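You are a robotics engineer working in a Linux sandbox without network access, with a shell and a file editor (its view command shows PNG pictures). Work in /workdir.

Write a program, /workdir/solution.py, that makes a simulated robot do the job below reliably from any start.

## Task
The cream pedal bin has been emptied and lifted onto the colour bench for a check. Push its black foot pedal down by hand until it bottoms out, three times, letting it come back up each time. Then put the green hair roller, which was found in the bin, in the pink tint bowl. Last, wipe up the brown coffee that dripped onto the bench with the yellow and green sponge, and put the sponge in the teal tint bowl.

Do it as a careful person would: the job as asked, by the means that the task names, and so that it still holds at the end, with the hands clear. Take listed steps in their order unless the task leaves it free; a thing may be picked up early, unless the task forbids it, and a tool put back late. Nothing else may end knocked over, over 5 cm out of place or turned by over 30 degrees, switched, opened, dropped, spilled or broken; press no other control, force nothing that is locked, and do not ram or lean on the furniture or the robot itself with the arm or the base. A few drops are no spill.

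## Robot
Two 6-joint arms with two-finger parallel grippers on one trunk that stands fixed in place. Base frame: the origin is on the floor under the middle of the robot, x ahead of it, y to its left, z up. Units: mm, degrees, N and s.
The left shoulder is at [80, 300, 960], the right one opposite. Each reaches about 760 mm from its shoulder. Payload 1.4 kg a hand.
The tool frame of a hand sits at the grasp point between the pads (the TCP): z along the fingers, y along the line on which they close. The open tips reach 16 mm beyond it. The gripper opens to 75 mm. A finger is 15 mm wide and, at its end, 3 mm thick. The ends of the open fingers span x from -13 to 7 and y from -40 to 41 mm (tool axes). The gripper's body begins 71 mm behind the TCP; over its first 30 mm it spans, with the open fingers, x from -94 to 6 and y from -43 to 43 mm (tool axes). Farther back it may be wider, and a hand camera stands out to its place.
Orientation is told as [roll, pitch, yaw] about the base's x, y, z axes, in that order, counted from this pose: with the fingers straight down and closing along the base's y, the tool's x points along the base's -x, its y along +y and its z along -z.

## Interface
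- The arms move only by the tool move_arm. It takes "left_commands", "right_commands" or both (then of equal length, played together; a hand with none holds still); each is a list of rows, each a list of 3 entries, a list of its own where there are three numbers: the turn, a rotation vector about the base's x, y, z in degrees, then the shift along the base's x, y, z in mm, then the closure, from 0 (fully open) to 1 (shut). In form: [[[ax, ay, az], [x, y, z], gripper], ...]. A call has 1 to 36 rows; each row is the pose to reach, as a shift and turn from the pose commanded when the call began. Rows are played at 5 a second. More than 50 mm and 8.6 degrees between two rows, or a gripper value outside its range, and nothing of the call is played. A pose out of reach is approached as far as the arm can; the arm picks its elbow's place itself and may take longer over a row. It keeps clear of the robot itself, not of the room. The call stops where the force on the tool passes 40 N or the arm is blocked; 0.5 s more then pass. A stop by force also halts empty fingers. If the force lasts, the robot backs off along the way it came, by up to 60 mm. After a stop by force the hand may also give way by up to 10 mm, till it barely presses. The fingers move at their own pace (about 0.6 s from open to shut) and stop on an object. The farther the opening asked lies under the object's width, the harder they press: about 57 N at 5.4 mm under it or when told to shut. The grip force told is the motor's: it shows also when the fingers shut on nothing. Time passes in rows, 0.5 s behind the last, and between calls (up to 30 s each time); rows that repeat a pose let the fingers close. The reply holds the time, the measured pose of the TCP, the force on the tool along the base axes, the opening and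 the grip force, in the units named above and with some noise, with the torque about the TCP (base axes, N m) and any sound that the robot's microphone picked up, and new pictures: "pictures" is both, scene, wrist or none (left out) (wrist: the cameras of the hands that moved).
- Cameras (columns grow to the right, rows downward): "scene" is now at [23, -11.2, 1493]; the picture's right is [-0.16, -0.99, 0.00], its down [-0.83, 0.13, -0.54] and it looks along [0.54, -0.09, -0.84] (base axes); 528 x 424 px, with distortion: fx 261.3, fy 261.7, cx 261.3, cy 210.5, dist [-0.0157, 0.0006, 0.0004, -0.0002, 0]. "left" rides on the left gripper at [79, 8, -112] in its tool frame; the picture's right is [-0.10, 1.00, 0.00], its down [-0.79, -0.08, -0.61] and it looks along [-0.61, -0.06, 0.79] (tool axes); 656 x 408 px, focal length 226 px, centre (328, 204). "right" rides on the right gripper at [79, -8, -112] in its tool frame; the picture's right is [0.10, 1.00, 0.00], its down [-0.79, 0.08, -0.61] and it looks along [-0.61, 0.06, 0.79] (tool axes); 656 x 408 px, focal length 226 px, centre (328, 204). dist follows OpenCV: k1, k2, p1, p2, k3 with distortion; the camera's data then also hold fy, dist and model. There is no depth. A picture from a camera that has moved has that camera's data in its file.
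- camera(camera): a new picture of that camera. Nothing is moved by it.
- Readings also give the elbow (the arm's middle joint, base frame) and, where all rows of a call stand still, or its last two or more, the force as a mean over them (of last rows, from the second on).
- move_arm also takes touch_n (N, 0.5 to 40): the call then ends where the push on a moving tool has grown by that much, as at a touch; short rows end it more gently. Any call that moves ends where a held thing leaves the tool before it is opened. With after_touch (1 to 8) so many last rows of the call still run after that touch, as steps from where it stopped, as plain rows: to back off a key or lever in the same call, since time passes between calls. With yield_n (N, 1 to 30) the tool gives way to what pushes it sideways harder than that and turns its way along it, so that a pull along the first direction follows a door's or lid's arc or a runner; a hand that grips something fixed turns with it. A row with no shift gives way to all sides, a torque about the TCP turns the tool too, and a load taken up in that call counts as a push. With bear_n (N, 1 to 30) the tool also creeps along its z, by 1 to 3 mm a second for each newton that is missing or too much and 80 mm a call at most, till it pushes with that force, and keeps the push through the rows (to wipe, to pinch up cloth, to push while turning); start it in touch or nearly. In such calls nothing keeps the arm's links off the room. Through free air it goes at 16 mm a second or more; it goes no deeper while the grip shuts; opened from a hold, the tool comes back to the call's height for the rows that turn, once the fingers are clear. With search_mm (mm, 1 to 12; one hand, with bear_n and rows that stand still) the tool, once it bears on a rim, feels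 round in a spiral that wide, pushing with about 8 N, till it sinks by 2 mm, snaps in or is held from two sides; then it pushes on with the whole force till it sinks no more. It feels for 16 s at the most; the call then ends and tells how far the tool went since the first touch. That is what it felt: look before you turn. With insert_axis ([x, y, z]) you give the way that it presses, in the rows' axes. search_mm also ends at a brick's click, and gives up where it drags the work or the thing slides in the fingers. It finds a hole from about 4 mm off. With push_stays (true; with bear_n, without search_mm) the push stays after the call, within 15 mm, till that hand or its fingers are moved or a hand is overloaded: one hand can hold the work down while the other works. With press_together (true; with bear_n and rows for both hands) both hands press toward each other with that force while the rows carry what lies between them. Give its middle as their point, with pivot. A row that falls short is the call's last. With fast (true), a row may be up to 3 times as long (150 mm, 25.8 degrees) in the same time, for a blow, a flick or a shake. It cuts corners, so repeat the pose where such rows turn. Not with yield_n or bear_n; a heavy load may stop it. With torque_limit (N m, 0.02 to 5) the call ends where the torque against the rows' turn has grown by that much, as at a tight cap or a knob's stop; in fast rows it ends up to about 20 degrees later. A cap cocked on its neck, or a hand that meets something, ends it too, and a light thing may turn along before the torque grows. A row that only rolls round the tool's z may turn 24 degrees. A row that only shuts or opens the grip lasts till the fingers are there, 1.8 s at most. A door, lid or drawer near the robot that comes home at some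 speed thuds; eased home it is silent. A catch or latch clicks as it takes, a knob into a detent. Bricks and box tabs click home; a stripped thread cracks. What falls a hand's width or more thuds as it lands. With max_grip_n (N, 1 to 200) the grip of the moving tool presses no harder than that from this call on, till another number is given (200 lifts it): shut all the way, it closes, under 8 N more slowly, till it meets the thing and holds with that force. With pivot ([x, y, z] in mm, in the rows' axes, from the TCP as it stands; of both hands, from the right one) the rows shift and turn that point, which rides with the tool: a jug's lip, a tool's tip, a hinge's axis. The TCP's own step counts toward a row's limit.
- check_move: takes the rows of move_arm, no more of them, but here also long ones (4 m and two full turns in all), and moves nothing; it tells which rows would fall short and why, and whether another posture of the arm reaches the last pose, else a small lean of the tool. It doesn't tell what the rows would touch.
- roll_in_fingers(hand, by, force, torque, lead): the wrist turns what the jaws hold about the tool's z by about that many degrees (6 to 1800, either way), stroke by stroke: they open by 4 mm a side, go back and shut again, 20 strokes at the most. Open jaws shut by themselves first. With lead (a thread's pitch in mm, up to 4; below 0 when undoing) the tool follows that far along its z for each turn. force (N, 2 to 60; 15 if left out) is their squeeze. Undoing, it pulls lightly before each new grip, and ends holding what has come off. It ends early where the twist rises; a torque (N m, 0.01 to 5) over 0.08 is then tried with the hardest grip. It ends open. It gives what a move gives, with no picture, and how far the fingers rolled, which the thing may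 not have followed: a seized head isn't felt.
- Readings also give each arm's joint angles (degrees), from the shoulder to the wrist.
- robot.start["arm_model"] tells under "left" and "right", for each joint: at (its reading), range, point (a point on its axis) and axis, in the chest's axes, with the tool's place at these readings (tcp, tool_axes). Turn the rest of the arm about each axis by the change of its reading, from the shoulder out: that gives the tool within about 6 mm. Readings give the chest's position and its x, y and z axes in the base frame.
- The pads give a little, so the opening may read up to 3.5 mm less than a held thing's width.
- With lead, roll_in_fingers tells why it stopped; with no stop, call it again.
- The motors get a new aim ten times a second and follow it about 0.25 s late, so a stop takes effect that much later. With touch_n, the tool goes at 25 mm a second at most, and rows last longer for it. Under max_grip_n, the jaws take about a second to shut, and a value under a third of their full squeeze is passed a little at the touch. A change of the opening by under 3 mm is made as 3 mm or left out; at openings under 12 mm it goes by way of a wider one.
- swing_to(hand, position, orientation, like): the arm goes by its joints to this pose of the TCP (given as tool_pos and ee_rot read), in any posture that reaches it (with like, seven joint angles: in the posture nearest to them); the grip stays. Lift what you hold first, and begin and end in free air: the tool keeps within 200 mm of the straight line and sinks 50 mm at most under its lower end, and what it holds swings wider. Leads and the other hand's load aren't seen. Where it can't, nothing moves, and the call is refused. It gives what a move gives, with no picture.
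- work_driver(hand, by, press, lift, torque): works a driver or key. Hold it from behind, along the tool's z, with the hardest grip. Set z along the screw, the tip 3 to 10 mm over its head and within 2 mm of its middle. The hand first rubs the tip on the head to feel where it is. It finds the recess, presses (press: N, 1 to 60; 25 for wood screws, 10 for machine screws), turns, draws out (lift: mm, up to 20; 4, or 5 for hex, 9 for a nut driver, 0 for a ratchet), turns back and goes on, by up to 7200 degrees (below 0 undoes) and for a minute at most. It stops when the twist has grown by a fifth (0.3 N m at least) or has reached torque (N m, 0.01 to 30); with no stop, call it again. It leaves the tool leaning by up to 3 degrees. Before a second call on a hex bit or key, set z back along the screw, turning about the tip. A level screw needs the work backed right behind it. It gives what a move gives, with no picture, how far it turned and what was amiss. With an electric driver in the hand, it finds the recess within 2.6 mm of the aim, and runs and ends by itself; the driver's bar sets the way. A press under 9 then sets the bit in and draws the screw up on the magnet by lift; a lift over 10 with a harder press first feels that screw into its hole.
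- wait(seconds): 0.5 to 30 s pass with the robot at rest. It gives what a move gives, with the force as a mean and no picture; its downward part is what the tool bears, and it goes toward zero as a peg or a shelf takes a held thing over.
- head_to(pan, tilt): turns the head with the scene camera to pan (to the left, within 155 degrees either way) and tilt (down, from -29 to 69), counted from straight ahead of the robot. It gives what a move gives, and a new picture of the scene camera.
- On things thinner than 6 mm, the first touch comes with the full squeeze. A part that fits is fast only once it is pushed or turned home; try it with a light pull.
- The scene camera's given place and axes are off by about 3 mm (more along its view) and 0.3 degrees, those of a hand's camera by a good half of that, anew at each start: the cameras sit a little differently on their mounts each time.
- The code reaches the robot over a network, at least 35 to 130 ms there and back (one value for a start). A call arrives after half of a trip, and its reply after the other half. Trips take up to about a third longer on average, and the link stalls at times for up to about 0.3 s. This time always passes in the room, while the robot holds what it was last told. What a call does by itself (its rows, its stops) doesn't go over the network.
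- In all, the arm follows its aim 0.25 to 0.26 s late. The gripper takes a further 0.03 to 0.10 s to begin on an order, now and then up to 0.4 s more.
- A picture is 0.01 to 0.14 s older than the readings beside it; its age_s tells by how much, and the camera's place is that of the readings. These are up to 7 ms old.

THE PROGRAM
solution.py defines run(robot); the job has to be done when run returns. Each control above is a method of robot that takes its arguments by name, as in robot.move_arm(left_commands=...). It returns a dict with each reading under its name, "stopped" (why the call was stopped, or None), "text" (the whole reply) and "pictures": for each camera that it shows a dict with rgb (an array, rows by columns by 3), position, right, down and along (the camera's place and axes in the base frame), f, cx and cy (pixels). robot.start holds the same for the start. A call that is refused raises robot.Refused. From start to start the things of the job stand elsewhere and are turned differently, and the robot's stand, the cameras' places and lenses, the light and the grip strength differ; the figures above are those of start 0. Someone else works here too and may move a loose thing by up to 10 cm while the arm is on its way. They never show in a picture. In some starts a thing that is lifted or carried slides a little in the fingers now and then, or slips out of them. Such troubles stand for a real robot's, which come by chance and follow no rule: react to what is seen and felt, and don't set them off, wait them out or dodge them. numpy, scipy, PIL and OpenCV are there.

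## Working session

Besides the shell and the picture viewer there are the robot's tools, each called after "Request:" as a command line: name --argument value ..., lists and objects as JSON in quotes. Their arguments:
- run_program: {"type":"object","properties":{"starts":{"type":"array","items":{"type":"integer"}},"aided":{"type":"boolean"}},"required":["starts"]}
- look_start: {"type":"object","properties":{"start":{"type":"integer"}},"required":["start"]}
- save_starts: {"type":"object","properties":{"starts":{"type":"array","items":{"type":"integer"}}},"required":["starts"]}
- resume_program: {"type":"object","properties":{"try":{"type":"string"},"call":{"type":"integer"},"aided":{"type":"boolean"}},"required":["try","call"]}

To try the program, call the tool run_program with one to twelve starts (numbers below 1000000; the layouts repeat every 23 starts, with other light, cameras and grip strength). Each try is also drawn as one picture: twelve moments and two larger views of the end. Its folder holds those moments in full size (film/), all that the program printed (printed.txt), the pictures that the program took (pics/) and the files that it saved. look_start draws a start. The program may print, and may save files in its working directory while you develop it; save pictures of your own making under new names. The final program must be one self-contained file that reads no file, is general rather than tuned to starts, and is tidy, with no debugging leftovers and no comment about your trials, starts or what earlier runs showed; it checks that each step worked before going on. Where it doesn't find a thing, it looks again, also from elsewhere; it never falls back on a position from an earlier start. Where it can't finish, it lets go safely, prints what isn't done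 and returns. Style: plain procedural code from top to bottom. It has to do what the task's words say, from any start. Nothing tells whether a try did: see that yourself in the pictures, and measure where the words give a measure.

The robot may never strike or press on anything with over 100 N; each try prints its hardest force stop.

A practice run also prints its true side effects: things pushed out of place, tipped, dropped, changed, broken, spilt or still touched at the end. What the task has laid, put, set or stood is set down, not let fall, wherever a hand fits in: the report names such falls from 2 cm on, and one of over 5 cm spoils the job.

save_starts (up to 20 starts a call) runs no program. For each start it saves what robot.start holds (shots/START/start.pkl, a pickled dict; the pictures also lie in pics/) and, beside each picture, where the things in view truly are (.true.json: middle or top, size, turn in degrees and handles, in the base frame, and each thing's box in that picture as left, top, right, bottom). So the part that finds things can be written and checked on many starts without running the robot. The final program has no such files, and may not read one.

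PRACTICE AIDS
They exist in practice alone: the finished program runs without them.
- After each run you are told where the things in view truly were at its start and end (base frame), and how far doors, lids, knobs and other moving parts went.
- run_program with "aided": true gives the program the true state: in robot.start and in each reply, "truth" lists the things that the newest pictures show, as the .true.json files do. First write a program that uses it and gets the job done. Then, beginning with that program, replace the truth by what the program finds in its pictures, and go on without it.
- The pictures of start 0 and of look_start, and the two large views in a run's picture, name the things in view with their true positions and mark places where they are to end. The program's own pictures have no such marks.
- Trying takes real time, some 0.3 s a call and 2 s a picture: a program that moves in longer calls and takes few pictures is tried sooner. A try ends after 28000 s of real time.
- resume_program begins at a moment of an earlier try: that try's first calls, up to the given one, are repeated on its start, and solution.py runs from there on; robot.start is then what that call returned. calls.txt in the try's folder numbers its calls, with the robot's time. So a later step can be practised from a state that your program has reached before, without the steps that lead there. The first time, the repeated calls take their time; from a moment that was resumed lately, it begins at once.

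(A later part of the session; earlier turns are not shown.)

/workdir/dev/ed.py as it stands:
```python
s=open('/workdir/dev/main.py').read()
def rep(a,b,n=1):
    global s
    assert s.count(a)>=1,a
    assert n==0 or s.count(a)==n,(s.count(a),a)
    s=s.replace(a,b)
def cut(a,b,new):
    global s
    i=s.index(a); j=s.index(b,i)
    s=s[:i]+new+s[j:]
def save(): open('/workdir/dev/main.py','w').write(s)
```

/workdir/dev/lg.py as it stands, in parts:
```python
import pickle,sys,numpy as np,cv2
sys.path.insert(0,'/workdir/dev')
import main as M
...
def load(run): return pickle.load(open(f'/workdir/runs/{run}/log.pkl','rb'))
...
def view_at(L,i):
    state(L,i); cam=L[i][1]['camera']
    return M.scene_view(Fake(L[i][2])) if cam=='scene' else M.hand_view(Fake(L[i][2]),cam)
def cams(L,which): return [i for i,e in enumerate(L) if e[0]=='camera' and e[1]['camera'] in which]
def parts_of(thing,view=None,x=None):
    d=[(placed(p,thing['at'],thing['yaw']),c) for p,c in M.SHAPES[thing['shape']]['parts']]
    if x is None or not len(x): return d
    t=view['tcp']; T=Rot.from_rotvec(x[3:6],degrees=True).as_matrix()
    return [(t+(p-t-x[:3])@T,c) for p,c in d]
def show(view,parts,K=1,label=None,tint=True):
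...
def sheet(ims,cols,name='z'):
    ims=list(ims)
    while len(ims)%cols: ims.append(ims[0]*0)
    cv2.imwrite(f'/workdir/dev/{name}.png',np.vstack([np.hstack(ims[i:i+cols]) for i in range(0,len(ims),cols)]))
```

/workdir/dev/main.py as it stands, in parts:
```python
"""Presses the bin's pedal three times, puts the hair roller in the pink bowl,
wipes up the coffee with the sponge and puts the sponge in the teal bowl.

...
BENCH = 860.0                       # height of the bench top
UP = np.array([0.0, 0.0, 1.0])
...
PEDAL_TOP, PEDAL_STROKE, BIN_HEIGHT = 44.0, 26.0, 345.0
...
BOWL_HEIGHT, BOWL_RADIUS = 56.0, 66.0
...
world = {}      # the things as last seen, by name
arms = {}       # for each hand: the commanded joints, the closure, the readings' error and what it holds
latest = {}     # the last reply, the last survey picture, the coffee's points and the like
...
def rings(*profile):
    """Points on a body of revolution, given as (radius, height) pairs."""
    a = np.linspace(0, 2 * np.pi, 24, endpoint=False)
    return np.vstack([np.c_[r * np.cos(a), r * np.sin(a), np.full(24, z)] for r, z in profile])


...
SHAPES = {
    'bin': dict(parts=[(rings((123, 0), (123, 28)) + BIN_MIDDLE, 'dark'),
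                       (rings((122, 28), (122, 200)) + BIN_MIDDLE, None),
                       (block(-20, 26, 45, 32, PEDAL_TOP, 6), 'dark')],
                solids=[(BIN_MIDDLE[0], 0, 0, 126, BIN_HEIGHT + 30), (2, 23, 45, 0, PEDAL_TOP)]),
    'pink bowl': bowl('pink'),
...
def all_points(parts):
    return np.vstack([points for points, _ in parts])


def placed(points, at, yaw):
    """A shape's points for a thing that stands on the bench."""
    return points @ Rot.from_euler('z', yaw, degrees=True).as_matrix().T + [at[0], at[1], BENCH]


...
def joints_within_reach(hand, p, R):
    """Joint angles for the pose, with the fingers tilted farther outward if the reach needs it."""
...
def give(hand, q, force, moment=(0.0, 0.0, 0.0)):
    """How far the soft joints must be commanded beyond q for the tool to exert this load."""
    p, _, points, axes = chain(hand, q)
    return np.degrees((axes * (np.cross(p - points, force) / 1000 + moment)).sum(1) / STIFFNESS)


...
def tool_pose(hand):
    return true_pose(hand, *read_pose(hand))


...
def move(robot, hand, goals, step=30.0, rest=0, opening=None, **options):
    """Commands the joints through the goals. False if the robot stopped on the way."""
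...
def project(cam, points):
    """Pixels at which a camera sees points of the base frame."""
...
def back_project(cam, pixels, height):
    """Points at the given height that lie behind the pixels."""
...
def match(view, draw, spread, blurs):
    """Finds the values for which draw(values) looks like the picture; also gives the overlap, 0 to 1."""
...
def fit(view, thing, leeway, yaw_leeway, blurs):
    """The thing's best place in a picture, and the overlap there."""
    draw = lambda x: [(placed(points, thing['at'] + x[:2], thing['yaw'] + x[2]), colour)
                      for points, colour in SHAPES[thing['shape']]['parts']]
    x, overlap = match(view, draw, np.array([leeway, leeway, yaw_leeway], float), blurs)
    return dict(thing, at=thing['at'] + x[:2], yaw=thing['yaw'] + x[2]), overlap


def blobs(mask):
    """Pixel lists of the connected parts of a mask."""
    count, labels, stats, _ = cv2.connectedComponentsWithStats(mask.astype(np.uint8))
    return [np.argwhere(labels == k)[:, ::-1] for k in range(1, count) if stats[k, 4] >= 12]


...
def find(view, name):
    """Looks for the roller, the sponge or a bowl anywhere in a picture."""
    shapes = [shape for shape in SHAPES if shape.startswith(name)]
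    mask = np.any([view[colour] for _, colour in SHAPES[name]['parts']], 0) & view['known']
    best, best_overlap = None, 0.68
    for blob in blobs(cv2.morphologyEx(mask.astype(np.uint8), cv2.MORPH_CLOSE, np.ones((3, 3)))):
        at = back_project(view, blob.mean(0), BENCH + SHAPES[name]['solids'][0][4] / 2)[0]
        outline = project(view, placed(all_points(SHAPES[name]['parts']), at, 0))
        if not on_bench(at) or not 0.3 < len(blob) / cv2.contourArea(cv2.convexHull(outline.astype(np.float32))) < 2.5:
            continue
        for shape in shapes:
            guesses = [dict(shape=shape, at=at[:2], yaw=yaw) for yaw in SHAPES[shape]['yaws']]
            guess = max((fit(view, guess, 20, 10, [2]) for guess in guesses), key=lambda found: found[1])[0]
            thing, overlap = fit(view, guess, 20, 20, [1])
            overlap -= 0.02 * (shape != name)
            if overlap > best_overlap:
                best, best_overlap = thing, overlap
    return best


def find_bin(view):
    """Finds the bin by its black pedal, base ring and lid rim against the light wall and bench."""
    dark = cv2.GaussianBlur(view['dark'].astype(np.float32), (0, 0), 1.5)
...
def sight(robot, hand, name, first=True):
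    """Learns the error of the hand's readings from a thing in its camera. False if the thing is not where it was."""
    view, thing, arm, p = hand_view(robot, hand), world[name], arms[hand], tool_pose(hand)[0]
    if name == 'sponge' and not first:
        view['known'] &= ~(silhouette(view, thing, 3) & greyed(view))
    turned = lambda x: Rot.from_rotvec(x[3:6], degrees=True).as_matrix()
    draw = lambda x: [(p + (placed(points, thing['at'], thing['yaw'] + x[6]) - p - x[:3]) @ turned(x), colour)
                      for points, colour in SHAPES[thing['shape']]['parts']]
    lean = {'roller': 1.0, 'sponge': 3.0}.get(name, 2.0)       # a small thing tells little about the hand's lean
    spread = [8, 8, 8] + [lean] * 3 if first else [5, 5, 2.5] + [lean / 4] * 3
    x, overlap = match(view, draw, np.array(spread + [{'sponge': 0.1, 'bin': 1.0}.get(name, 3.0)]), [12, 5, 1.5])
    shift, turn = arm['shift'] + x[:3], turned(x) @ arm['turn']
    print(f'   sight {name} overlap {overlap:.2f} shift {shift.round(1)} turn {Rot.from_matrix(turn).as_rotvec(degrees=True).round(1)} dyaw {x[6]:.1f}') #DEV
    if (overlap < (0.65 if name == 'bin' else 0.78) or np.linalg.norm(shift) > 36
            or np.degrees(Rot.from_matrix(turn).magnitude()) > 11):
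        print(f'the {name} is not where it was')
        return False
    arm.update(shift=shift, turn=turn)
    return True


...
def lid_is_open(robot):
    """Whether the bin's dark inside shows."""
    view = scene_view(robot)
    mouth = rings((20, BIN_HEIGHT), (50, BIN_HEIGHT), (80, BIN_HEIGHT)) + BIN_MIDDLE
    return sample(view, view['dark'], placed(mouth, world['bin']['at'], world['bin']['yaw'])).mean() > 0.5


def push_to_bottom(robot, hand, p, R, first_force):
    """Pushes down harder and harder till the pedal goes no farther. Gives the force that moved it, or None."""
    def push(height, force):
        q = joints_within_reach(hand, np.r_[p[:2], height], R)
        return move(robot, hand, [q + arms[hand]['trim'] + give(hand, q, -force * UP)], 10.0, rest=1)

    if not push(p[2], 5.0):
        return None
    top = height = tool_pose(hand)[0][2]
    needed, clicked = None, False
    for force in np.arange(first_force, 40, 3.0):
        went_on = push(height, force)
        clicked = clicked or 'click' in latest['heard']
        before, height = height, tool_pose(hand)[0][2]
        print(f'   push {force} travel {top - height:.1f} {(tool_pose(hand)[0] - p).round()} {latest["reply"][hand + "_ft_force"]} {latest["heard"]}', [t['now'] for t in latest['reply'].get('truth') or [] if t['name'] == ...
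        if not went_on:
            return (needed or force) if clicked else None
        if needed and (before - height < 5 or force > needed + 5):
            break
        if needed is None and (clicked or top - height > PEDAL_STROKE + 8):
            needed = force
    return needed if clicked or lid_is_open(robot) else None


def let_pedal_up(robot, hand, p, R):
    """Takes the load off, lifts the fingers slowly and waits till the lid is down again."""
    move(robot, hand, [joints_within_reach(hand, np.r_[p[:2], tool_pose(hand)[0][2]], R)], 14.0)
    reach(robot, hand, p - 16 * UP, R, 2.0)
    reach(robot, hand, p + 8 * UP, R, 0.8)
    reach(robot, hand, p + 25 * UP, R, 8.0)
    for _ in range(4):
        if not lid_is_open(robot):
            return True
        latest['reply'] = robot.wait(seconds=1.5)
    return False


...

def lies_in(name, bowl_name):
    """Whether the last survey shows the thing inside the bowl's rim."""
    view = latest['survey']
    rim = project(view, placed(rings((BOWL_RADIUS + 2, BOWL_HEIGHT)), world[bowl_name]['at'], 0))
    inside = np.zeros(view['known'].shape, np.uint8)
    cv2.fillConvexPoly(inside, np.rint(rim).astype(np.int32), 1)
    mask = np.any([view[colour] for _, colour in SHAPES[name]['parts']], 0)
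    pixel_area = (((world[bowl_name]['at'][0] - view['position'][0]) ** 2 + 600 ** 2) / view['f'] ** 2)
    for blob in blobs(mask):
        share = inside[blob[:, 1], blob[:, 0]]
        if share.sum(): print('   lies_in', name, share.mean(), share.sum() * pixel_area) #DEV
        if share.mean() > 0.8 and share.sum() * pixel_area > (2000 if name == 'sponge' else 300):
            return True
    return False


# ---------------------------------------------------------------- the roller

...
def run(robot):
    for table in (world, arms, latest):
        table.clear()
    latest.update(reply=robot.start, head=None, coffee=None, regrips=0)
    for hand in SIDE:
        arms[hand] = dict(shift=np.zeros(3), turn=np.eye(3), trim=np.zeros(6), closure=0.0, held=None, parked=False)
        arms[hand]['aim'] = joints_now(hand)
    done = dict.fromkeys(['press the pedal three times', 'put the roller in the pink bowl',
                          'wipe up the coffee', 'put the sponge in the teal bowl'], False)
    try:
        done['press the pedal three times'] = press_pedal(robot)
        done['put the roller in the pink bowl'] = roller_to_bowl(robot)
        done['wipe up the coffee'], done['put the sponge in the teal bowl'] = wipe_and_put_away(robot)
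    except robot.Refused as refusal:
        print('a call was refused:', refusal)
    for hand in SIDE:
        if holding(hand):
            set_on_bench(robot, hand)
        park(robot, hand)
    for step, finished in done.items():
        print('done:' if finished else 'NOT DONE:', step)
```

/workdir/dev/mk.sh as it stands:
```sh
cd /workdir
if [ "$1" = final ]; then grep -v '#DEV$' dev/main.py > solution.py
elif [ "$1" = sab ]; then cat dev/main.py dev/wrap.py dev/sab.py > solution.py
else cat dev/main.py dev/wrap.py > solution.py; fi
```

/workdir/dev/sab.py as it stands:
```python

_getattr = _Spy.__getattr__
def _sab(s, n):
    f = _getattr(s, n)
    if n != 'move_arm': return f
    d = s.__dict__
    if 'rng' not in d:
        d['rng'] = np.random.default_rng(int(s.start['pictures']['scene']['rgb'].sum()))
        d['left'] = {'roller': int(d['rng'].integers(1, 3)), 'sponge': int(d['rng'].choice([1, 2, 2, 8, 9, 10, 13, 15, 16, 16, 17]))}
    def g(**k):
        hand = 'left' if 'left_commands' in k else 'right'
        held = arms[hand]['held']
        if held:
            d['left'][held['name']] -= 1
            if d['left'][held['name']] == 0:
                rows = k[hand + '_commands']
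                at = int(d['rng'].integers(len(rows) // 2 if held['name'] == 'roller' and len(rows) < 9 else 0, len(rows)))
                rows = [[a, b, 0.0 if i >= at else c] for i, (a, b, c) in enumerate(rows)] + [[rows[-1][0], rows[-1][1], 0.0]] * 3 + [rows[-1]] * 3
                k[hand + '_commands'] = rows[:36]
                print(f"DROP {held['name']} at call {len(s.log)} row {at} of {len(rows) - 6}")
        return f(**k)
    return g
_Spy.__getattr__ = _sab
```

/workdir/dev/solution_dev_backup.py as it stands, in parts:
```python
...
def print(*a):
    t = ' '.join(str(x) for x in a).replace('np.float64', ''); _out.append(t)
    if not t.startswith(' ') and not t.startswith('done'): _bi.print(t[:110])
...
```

View /workdir/runs/016_start56/film.png

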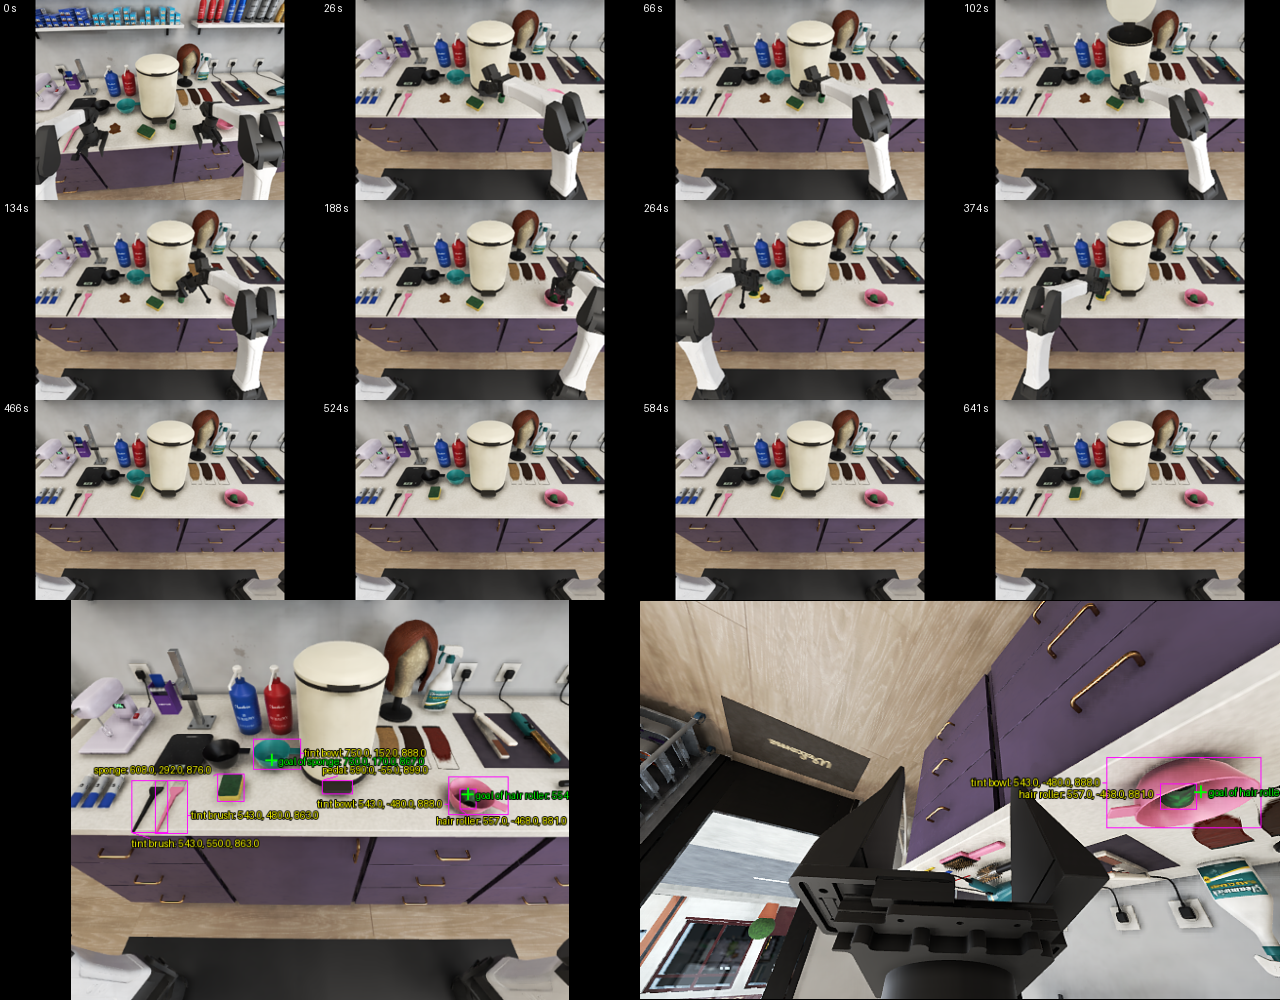

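```bash
cd /workdir; python - <<'EOF'
import re,glob,numpy as np
for d in sorted(glob.glob('runs/01[0-9]_*/dev.txt')):
    S=[];prev=None;lines=open(d).read().splitlines()
    for i,l in enumerate(lines):
        m=re.match(r'\s+sight (.*) overlap ([\d.]+) shift \[(.*?)\] turn \[(.*?)\]',l)
        if m:
            s=np.array(m[3].split(),float); t=np.array(m[4].split(),float)
            S.append((np.hypot(*s[:2]),s[2],np.linalg.norm(t),float(m[2]),'not where' in (lines[i+1] if i+1<len(lines) else ''),m[1]))
    if not S: continue
    ok=np.array([s[:4] for s in S if not s[4]])
    print(d[5:16],'xy max %.0f z %.0f..%.0f turn %.1f ov min %.2f'%(ok[:,0].max(),ok[:,1].min(),ok[:,1].max(),ok[:,2].max(),ok[:,3].min()),'| rej',[(s[5][:4],round(s[0]),round(s[1]),round(s[2]),s[3]) for s in S if s[4]][:3])
EOF
grep "sight\|wipe height\|miss\|plan" runs/016_start56/dev.txt | cut -c1-110 | sed -n '1,34p'
```

```text
010_start10 xy max 23 z -29..-3 turn 10.0 ov min 0.90 | rej []
010_start20 xy max 17 z -5..10 turn 8.6 ov min 0.88 | rej []
010_start24 xy max 14 z -7..6 turn 5.9 ov min 0.87 | rej [('pink', 44, 3, 3, 0.98)]
010_start26 xy max 12 z -8..13 turn 3.9 ov min 0.92 | rej []
011_start29 xy max 24 z -16..2 turn 6.6 ov min 0.88 | rej []
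011_start30 xy max 12 z -13..-2 turn 4.1 ov min 0.90 | rej []
011_start32 xy max 18 z -19..4 turn 4.9 ov min 0.85 | rej [('bin', 50, -16, 4, 0.84)]
011_start34 xy max 14 z -8..10 turn 10.0 ov min 0.88 | rej [('spon', 1, 12, 12, 0.91), ('spon', 5, 11, 11, 0.89), ('spon', 1, 12, 11, 0.91)]
011_start35 xy max 13 z -16..2 turn 9.4 ov min 0.89 | rej []
011_start36 xy max 18 z -8..9 turn 8.6 ov min 0.88 | rej []
012_start34 xy max 9 z -3..12 turn 5.1 ov min 0.94 | rej []
012_start38 xy max 17 z -6..2 turn 5.0 ov min 0.92 | rej []
012_start39 xy max 13 z -9..10 turn 3.2 ov min 0.90 | rej []
012_start41 xy max 15 z -16..6 turn 5.6 ov min 0.92 | rej []
012_start44 xy max 11 z -2..15 turn 4.1 ov min 0.93 | rej []
012_start45 xy max 11 z -1..11 turn 4.7 ov min 0.93 | rej []
015_start38 xy max 17 z -7..1 turn 5.3 ov min 0.92 | rej []
015_start41 xy max 12 z -8..4 turn 7.3 ov min 0.93 | rej []
015_start55 xy max 7 z -2..7 turn 3.8 ov min 0.93 | rej []
015_start62 xy max 11 z -7..7 turn 4.0 ov min 0.92 | rej []
016_start46 xy max 11 z -9..0 turn 5.4 ov min 0.90 | rej []
016_start47 xy max 17 z -2..8 turn 4.2 ov min 0.94 | rej []
016_start48 xy max 10 z -8..13 turn 7.1 ov min 0.93 | rej []
016_start49 xy max 10 z -5..14 turn 5.0 ov min 0.92 | rej []
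016_start51 xy max 12 z -11..10 turn 4.8 ov min 0.84 | rej []
016_start52 xy max 18 z -19..-2 turn 4.5 ov min 0.90 | rej []
016_start53 xy max 12 z -15..1 turn 3.7 ov min 0.91 | rej []
016_start56 xy max 20 z -35..3 turn 8.7 ov min 0.90 | rej [('teal', 17, -33, 3, 0.97), ('teal', 17, -34, 3, 0.96), ('teal', 16, -35, 4, 0.96)]
   press plan 23.721032396694135 right (0, 0, 40, 60)
   sight bin overlap 0.91 shift [-6.9 -5.   2.7] turn [-4.3 -0.2 -1.1] dyaw 0.4
   sight bin overlap 0.90 shift [-4.3 -3.2  2. ] turn [-4.7  0.4 -1.4] dyaw 1.3
   grip plan {'score': (14.1), 'gap': (18.058679982003717), 'hand': 'right', 'p': array([ 560.30719959, -141.8
   sight roller overlap 0.94 shift [ 0.1  1.  -2.1] turn [-4.7  1.5 -1.3] dyaw -0.5
   sight roller overlap 0.94 shift [ 0.  -3.1 -2.6] turn [-4.6  1.6 -1.3] dyaw -0.0
   sight roller overlap 0.93 shift [-1.4 -7.6 -1.5] turn [-4.5  1.7 -1.3] dyaw -0.1
   miss [-4.3 -2.5  1.9]
   sight roller overlap 0.93 shift [-1.7 -8.  -1.7] turn [-4.4  1.7 -1.3] dyaw -0.4
   miss [-0.5 -1.4  1.4]
   grip plan {'score': (17.753816687378702), 'gap': (36.5816837203233), 'hand': 'right', 'p': array([ 525.1073
   sight roller overlap 0.92 shift [ 1.8  0.5 -5.1] turn [-3.8  1.  -1. ] dyaw -2.1
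   sight roller overlap 0.94 shift [ 0.9 -0.5 -4.6] turn [-3.8  1.  -1. ] dyaw -2.4
   sight roller overlap 0.91 shift [ 1.4 -3.1 -3.5] turn [-3.7  0.9 -1. ] dyaw -2.0
   miss [-1.7 -2.5  0. ]
   bowl plan (0, 0, 0, 0, 50, array([ 548., -471.,  886.]))
   sight pink bowl overlap 0.96 shift [-5.6 -1.1 -0.7] turn [ 0.1  1.9 -0.5] dyaw -1.4
   bowl plan (0, 0, 0, 0, 50, array([ 548., -471.,  886.]))
   sight pink bowl overlap 0.97 shift [-6.9 -3.2 -1.2] turn [ 0.4  1.9 -0.5] dyaw -1.1
   grip plan None
   grip plan {'score': (-4.408929301257467), 'gap': (3.4940656149518263), 'hand': 'right', 'p': array([526.761
   sight sponge overlap 0.96 shift [ 0.5 -7.2 -7.6] turn [ 0.1 -0.6  0.9] dyaw -0.0
   sight sponge overlap 0.97 shift [ 2.5 -8.6 -5.8] turn [-0.3 -0.4  1. ] dyaw -0.0
   sight sponge overlap 0.98 shift [ 2.8 -8.5 -6.5] turn [-0.1 -0.4  1.1] dyaw -0.0
   sight sponge overlap 0.96 shift [ 1.  -6.6 -4.1] turn [-0.5 -0.1  1.2] dyaw -0.0
   miss [1.3 3.7 6.7]
   sight sponge overlap 0.97 shift [ 1.8 -5.2 -4.5] turn [-0.1 -0.3  1.2] dyaw 0.0
   miss [ 0.6 -0.4  0.2]
   grip plan {'score': (16.1618811372153), 'gap': (18.337700413564058), 'hand': 'left', 'p': array([ 495.75600
   sight sponge overlap 0.95 shift [  7.8   4.8 -24.9] turn [ 4.5  1.2 -1.4] dyaw 0.0
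   sight sponge overlap 0.96 shift [ 10.3   6.8 -24.1] turn [ 4.8  1.3 -1.4] dyaw -0.0
   sight sponge overlap 0.97 shift [ 10.7   6.2 -25.2] turn [ 4.7  1.1 -1.6] dyaw 0.0
   sight sponge overlap 0.94 shift [ 11.9   7.2 -23.8] turn [ 4.8  1.6 -1.4] dyaw -0.0
   miss [-0.1  0.4  5.3]
```

```bash
cd /workdir; export OMP_NUM_THREADS=1; cat > dev/tbowl.py <<'EOF'
import sys,glob,os; sys.path.insert(0,'/workdir/dev')
from lg import *
ims=[]
for d in sorted(glob.glob('/workdir/runs/01[2-9]_*/log.pkl')):
    run=d.split('/')[-2]
    L=load(run); sc=[i for i in cams(L,('scene',))]
    hp=[i for i in sc if abs(L[i][2]['pictures']['scene']['along'][1])<.1 and L[i][4]['left']['parked']]
    i=hp[-1]; view=view_at(L,i); th=L[-1][3]['teal bowl']
    out=[]
    for blob in blobs(cv2.morphologyEx(view['teal'].astype(np.uint8),cv2.MORPH_CLOSE,np.ones((3,3)))):
        at=back_project(view,blob.mean(0),BENCH+28)[0]
        if np.linalg.norm(at[:2]-th['at'])<90:
            o=project(view,placed(all_points(SHAPES['teal bowl']['parts']),at,0))
            out.append(round(len(blob)/cv2.contourArea(cv2.convexHull(o.astype(np.float32))),2))
    f=M.find(view,'teal bowl'); t,ov=M.fit(view,th,20,20,[2,1])
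    print(run,out,round(ov,2),f and (f['at']-th['at']).round())
    u=project(view,np.r_[th['at'],890])[0].astype(int)
    im=show(view,parts_of(t),4)[(u[1]-26)*4:(u[1]+26)*4,(u[0]-26)*4:(u[0]+26)*4].copy()
    cv2.putText(im,run[-2:],(3,18),0,.6,(0,255,255),2); ims.append(im)
sheet(ims,6)
EOF
python dev/tbowl.py
```

```text
012_start34 [0.39] 0.79 [-4. -2.]
012_start38 [0.12, 0.22] 0.74 None
012_start39 [0.24, 0.08] 0.66 None
012_start41 [0.47] 0.81 [-3. -1.]
012_start44 [0.35] 0.76 [ 2. -3.]
012_start45 [0.4] 0.72 [-4. -0.]
015_start38 [0.27, 0.12] 0.76 None
015_start41 [0.44] 0.78 [-4. -2.]
015_start55 [0.36] 0.78 [-4. -0.]
015_start62 [0.48] 0.8 [-6. -2.]
016_start46 [0.42] 0.83 [-2. -2.]
016_start47 [0.4] 0.81 [-1. -1.]
016_start48 [0.04, 0.26] 0.73 None
016_start49 [0.42] 0.78 [-6. -0.]
016_start51 [0.11, 0.27] 0.76 None
016_start52 [0.54] 0.87 [-0. -1.]
016_start53 [0.5] 0.8 [-8. -1.]
016_start56 [0.93] 0.92 [-4. -1.]
```

View /workdir/dev/z.png

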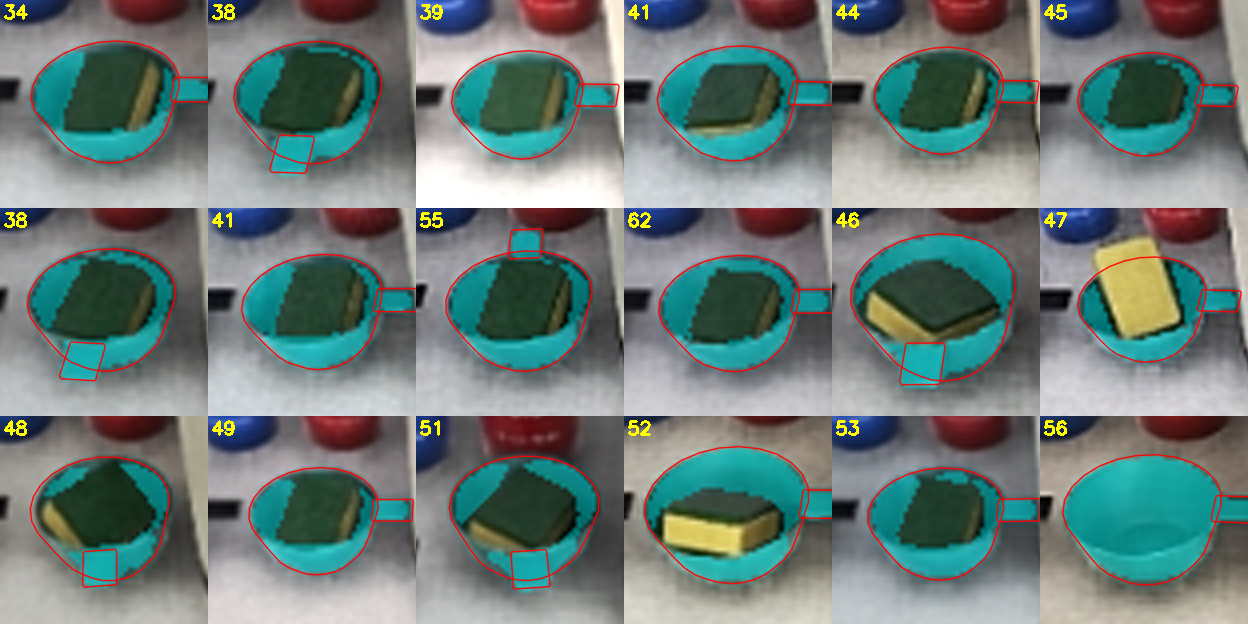

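```bash
cd /workdir && python - <<'EOF'
import sys; sys.path.insert(0,'dev')
from ed import *
rep('''                best, best_overlap = thing, overlap
    return best
''','''                best, best_overlap = thing, overlap
    if best is None and name.endswith('bowl') and name in world:        # little shows of a bowl that is filled
        thing, overlap = fit(view, world[name], 10, 10, [2, 1])
        best = thing if overlap > 0.55 else None
    return best
''')
rep('''    if (overlap < (0.65 if name == 'bin' else 0.78) or np.linalg.norm(shift) > 36
            or np.degrees(Rot.from_matrix(turn).magnitude()) > 11):
        print(f'the {name} is not where it was')
        return False
''','''    error = max(np.hypot(*shift[:2]) / 34, abs(shift[2]) / 48, np.degrees(Rot.from_matrix(turn).magnitude()) / 11)
    if overlap < (0.65 if name == 'bin' else 0.78) or error > 1 + 0.15 * min(arm['doubts'], 3):
        print(f'the {name} is not where it was')
        arm['doubts'] += 1          # if that goes on after new looks, the hand is farther off than is usual
        return False
''')
rep('''        arms[hand] = dict(shift=np.zeros(3), turn=np.eye(3), trim=np.zeros(6), closure=0.0, held=None, parked=False)
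''','''        arms[hand] = dict(shift=np.zeros(3), turn=np.eye(3), doubts=0, trim=np.zeros(6),
                          closure=0.0, held=None, parked=False)
''')
save()
EOF
export OMP_NUM_THREADS=1; python dev/tbowl.py | grep -c None; python - <<'EOF'
import sys,glob,os; sys.path.insert(0,'/workdir/dev')
from lg import *
for d in sorted(glob.glob('/workdir/runs/01[2-9]_*/log.pkl')):
    run=d.split('/')[-2]
    L=load(run); sc=cams(L,('scene',))
    i=[i for i in sc if abs(L[i][2]['pictures']['scene']['along'][1])<.1 and L[i][4]['left']['parked']][-1]
    view=M.latest['survey']=view_at(L,i); out=[]; M.print=lambda *a:out.append((a[1][0],round(float(a[2]),2),int(a[3])))
    for b in ('teal bowl','pink bowl'): M.world[b]=M.find(view,b)
    print(run,M.lies_in('sponge','teal bowl'),M.lies_in('roller','pink bowl'),out)
EOF
```

```text
0
012_start34 True True [('s', 1.0, 5378), ('r', 1.0, 1538)]
012_start38 True False [('s', 1.0, 5506)]
012_start39 True True [('s', 1.0, 5184), ('r', 1.0, 1409)]
012_start41 True True [('s', 1.0, 4588), ('r', 1.0, 1438)]
012_start44 True True [('s', 1.0, 5890), ('r', 1.0, 1455)]
012_start45 True True [('s', 1.0, 5141), ('r', 1.0, 1256)]
015_start38 True True [('s', 1.0, 5192), ('r', 1.0, 1665)]
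015_start41 True True [('s', 1.0, 4975), ('r', 1.0, 1461)]
015_start55 True True [('s', 1.0, 5188), ('r', 1.0, 1673)]
015_start62 True True [('s', 1.0, 4692), ('r', 1.0, 1352)]
016_start46 True True [('s', 1.0, 6909), ('r', 1.0, 1874)]
016_start47 True True [('s', 0.83, 6649), ('r', 1.0, 1605)]
016_start48 True True [('s', 1.0, 8253), ('r', 1.0, 1571)]
016_start49 True True [('s', 1.0, 5242), ('r', 1.0, 1275)]
016_start51 True False [('s', 1.0, 5341)]
016_start52 True True [('s', 0.99, 4341), ('r', 1.0, 1703)]
016_start53 True False [('s', 1.0, 4720)]
016_start56 False True [('r', 1.0, 1468)]
```

```bash
cd /workdir && python - <<'EOF'
import sys; sys.path.insert(0,'dev')
from ed import *
cut('def push_to_bottom(','def let_pedal_up(','''def push_to_bottom(robot, hand, p, R, first_force):
    """Pushes down harder and harder till the pedal goes no farther. Gives the force that moved it, or None."""
    height, needed, clicked = p[2], None, False
    for force in [5.0, *np.arange(first_force, 40, 3.0)]:
        q = joints_within_reach(hand, np.r_[p[:2], height], R)
        went_on = move(robot, hand, [q + arms[hand]['trim'] + give(hand, q, -force * UP)], 10.0, rest=1)
        clicked = clicked or 'click' in latest['heard']
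        before, height = height, tool_pose(hand)[0][2]
        print(f'   push {force} {(tool_pose(hand)[0] - p).round()} {latest["reply"][hand + "_ft_force"]} {latest["heard"]}', [t['now'] for t in latest['reply'].get('truth') or [] if t['name'] == 'pedal']) #DEV
        if not went_on:
            return (needed or force) if clicked else None
        if needed and (before - height < 5 or force > needed + 5):
            break
        if needed is None and (clicked or p[2] - height > PEDAL_STROKE + 10):
            needed = force
    return needed if clicked or lid_is_open(robot) else None


''')
cut('def lies_in(','# ---------------------------------------------------------------- the roller','''def lies_in(name, bowl_name):
    """Whether the last survey shows the thing inside the bowl's rim."""
    view = latest['survey']
    rim = project(view, placed(rings((BOWL_RADIUS + 2, BOWL_HEIGHT)), world[bowl_name]['at'], 0))
    inside = cv2.fillConvexPoly(np.zeros(view['known'].shape, np.uint8), np.rint(rim).astype(np.int32), 1)
    for blob in blobs(np.any([view[colour] for _, colour in SHAPES[name]['parts']], 0)):
        share = inside[blob[:, 1], blob[:, 0]]
        if share.sum(): print('   lies_in', name, share.mean(), share.sum() / inside.sum()) #DEV
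        if share.mean() > 0.75 and share.sum() / inside.sum() > (0.2 if name == 'sponge' else 0.04):
            return True
    return False


''')
save()
EOF
python - <<'EOF'
import re,glob,numpy as np
for d in sorted(glob.glob('/workdir/runs/01[0-9]_*/dev.txt')):
    P=[];cur=[]
    for l in open(d):
        m=re.match(r'\s+push ([\d.]+) travel ([-\d.]+) \[(.*?)\] \[(.*?)\] (.*)\[(.*?)\]',l)
        if m:
            f=float(m[1])
            if cur and f<=cur[-1][0]: P.append(cur); cur=[]
            cur.append((f,float(m[3].split()[2]),'click' in m[5],float(m[6] or 'nan')))
    if cur:P.append(cur)
    print(d[14:25],' | '.join('z0 %d clk %s@%s bot %s end %d %.1f'%(c[0][1],[int(x[0]) for x in c if x[2]],[int(x[1]) for x in c if x[2]],min([int(x[0]) for x in c if x[3]>=6]+[99]),c[-1][0],c[-1][3]) for c in P[:1]),[c[-1][3] for c in P])
EOF
```

```text
010_start10 z0 -1 clk [20]@[-37] bot 20 end 26 6.5 [6.5, 6.5, 6.5]
010_start20 z0 -10 clk [20]@[-43] bot 20 end 26 6.5 [6.5, 6.5, 6.5]
010_start24 z0 -5 clk [20]@[-38] bot 20 end 23 6.5 [6.5, 6.5, 6.5]
010_start26 z0 -1 clk [20]@[-34] bot 20 end 26 6.5 [6.5, 6.5, 6.5]
011_start29 z0 -4 clk [20]@[-37] bot 20 end 26 6.5 [6.5, 6.5, 6.5]
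011_start30 z0 -2 clk [20]@[-37] bot 20 end 26 6.5 [6.5, 6.5, 6.5]
011_start32 z0 -8 clk [20]@[-42] bot 20 end 26 6.5 [6.5, 6.5, 6.5]
011_start34 z0 -7 clk [20]@[-39] bot 20 end 26 6.5 [6.5, 6.5, 6.5]
011_start35 z0 -7 clk [17]@[-31] bot 20 end 23 6.5 [6.5, 6.5, 6.5]
011_start36 z0 -9 clk [20]@[-42] bot 20 end 26 6.5 [6.5, 6.5, 6.5]
012_start34 z0 -1 clk [20]@[-35] bot 20 end 26 6.5 [6.5, 6.5, 6.5]
012_start38 z0 1 clk [20]@[-32] bot 20 end 26 6.5 [6.5, 6.5, 6.5]
012_start39 z0 9 clk [23]@[-25] bot 23 end 29 6.5 [6.5, 6.5, 6.5]
012_start41 z0 3 clk [23]@[-23] bot 99 end 29 5.4 [5.4, 5.4, 5.4]
012_start44 z0 -2 clk [20]@[-35] bot 20 end 26 6.5 [6.5, 6.5, 6.5]
012_start45 z0 -2 clk [20]@[-35] bot 20 end 26 6.5 [6.5, 6.5, 6.5]
015_start38 z0 1 clk [20]@[-33] bot 20 end 26 6.5 [6.5, 6.5, 6.5]
015_start41 z0 -5 clk [20]@[-38] bot 20 end 26 6.5 [6.5, 6.5, 6.5]
015_start55 z0 -2 clk [20]@[-26] bot 23 end 26 6.5 [6.5, 6.5, 6.5]
015_start62 z0 4 clk [20]@[-27] bot 20 end 23 6.5 [6.5, 6.5, 6.5]
016_start46 z0 3 clk [20]@[-31] bot 20 end 26 6.5 [6.5, 6.5, 6.5]
016_start47 z0 5 clk [20]@[-21] bot 23 end 26 6.5 [6.5, 6.5, 6.5]
016_start48 z0 1 clk [20]@[-30] bot 20 end 26 6.5 [6.5, 6.5, 6.5]
016_start49 z0 3 clk [23]@[-32] bot 23 end 29 6.5 [6.5, 6.5, 6.5]
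016_start51 z0 4 clk [20]@[-23] bot 23 end 26 6.5 [6.5, 6.5, 6.5]
016_start52 z0 1 clk [20]@[-30] bot 20 end 23 6.5 [6.5, 6.5, 6.5]
016_start53 z0 3 clk [20]@[-29] bot 20 end 23 6.5 [6.5, 6.5, 6.5]
016_start56 z0 7 clk [20]@[-17] bot 23 end 26 6.5 [6.5, 6.5, 6.5]
```

```bash
cd /workdir && sh dev/mk.sh && python -c "import solution"
```

```text
(no output)
```

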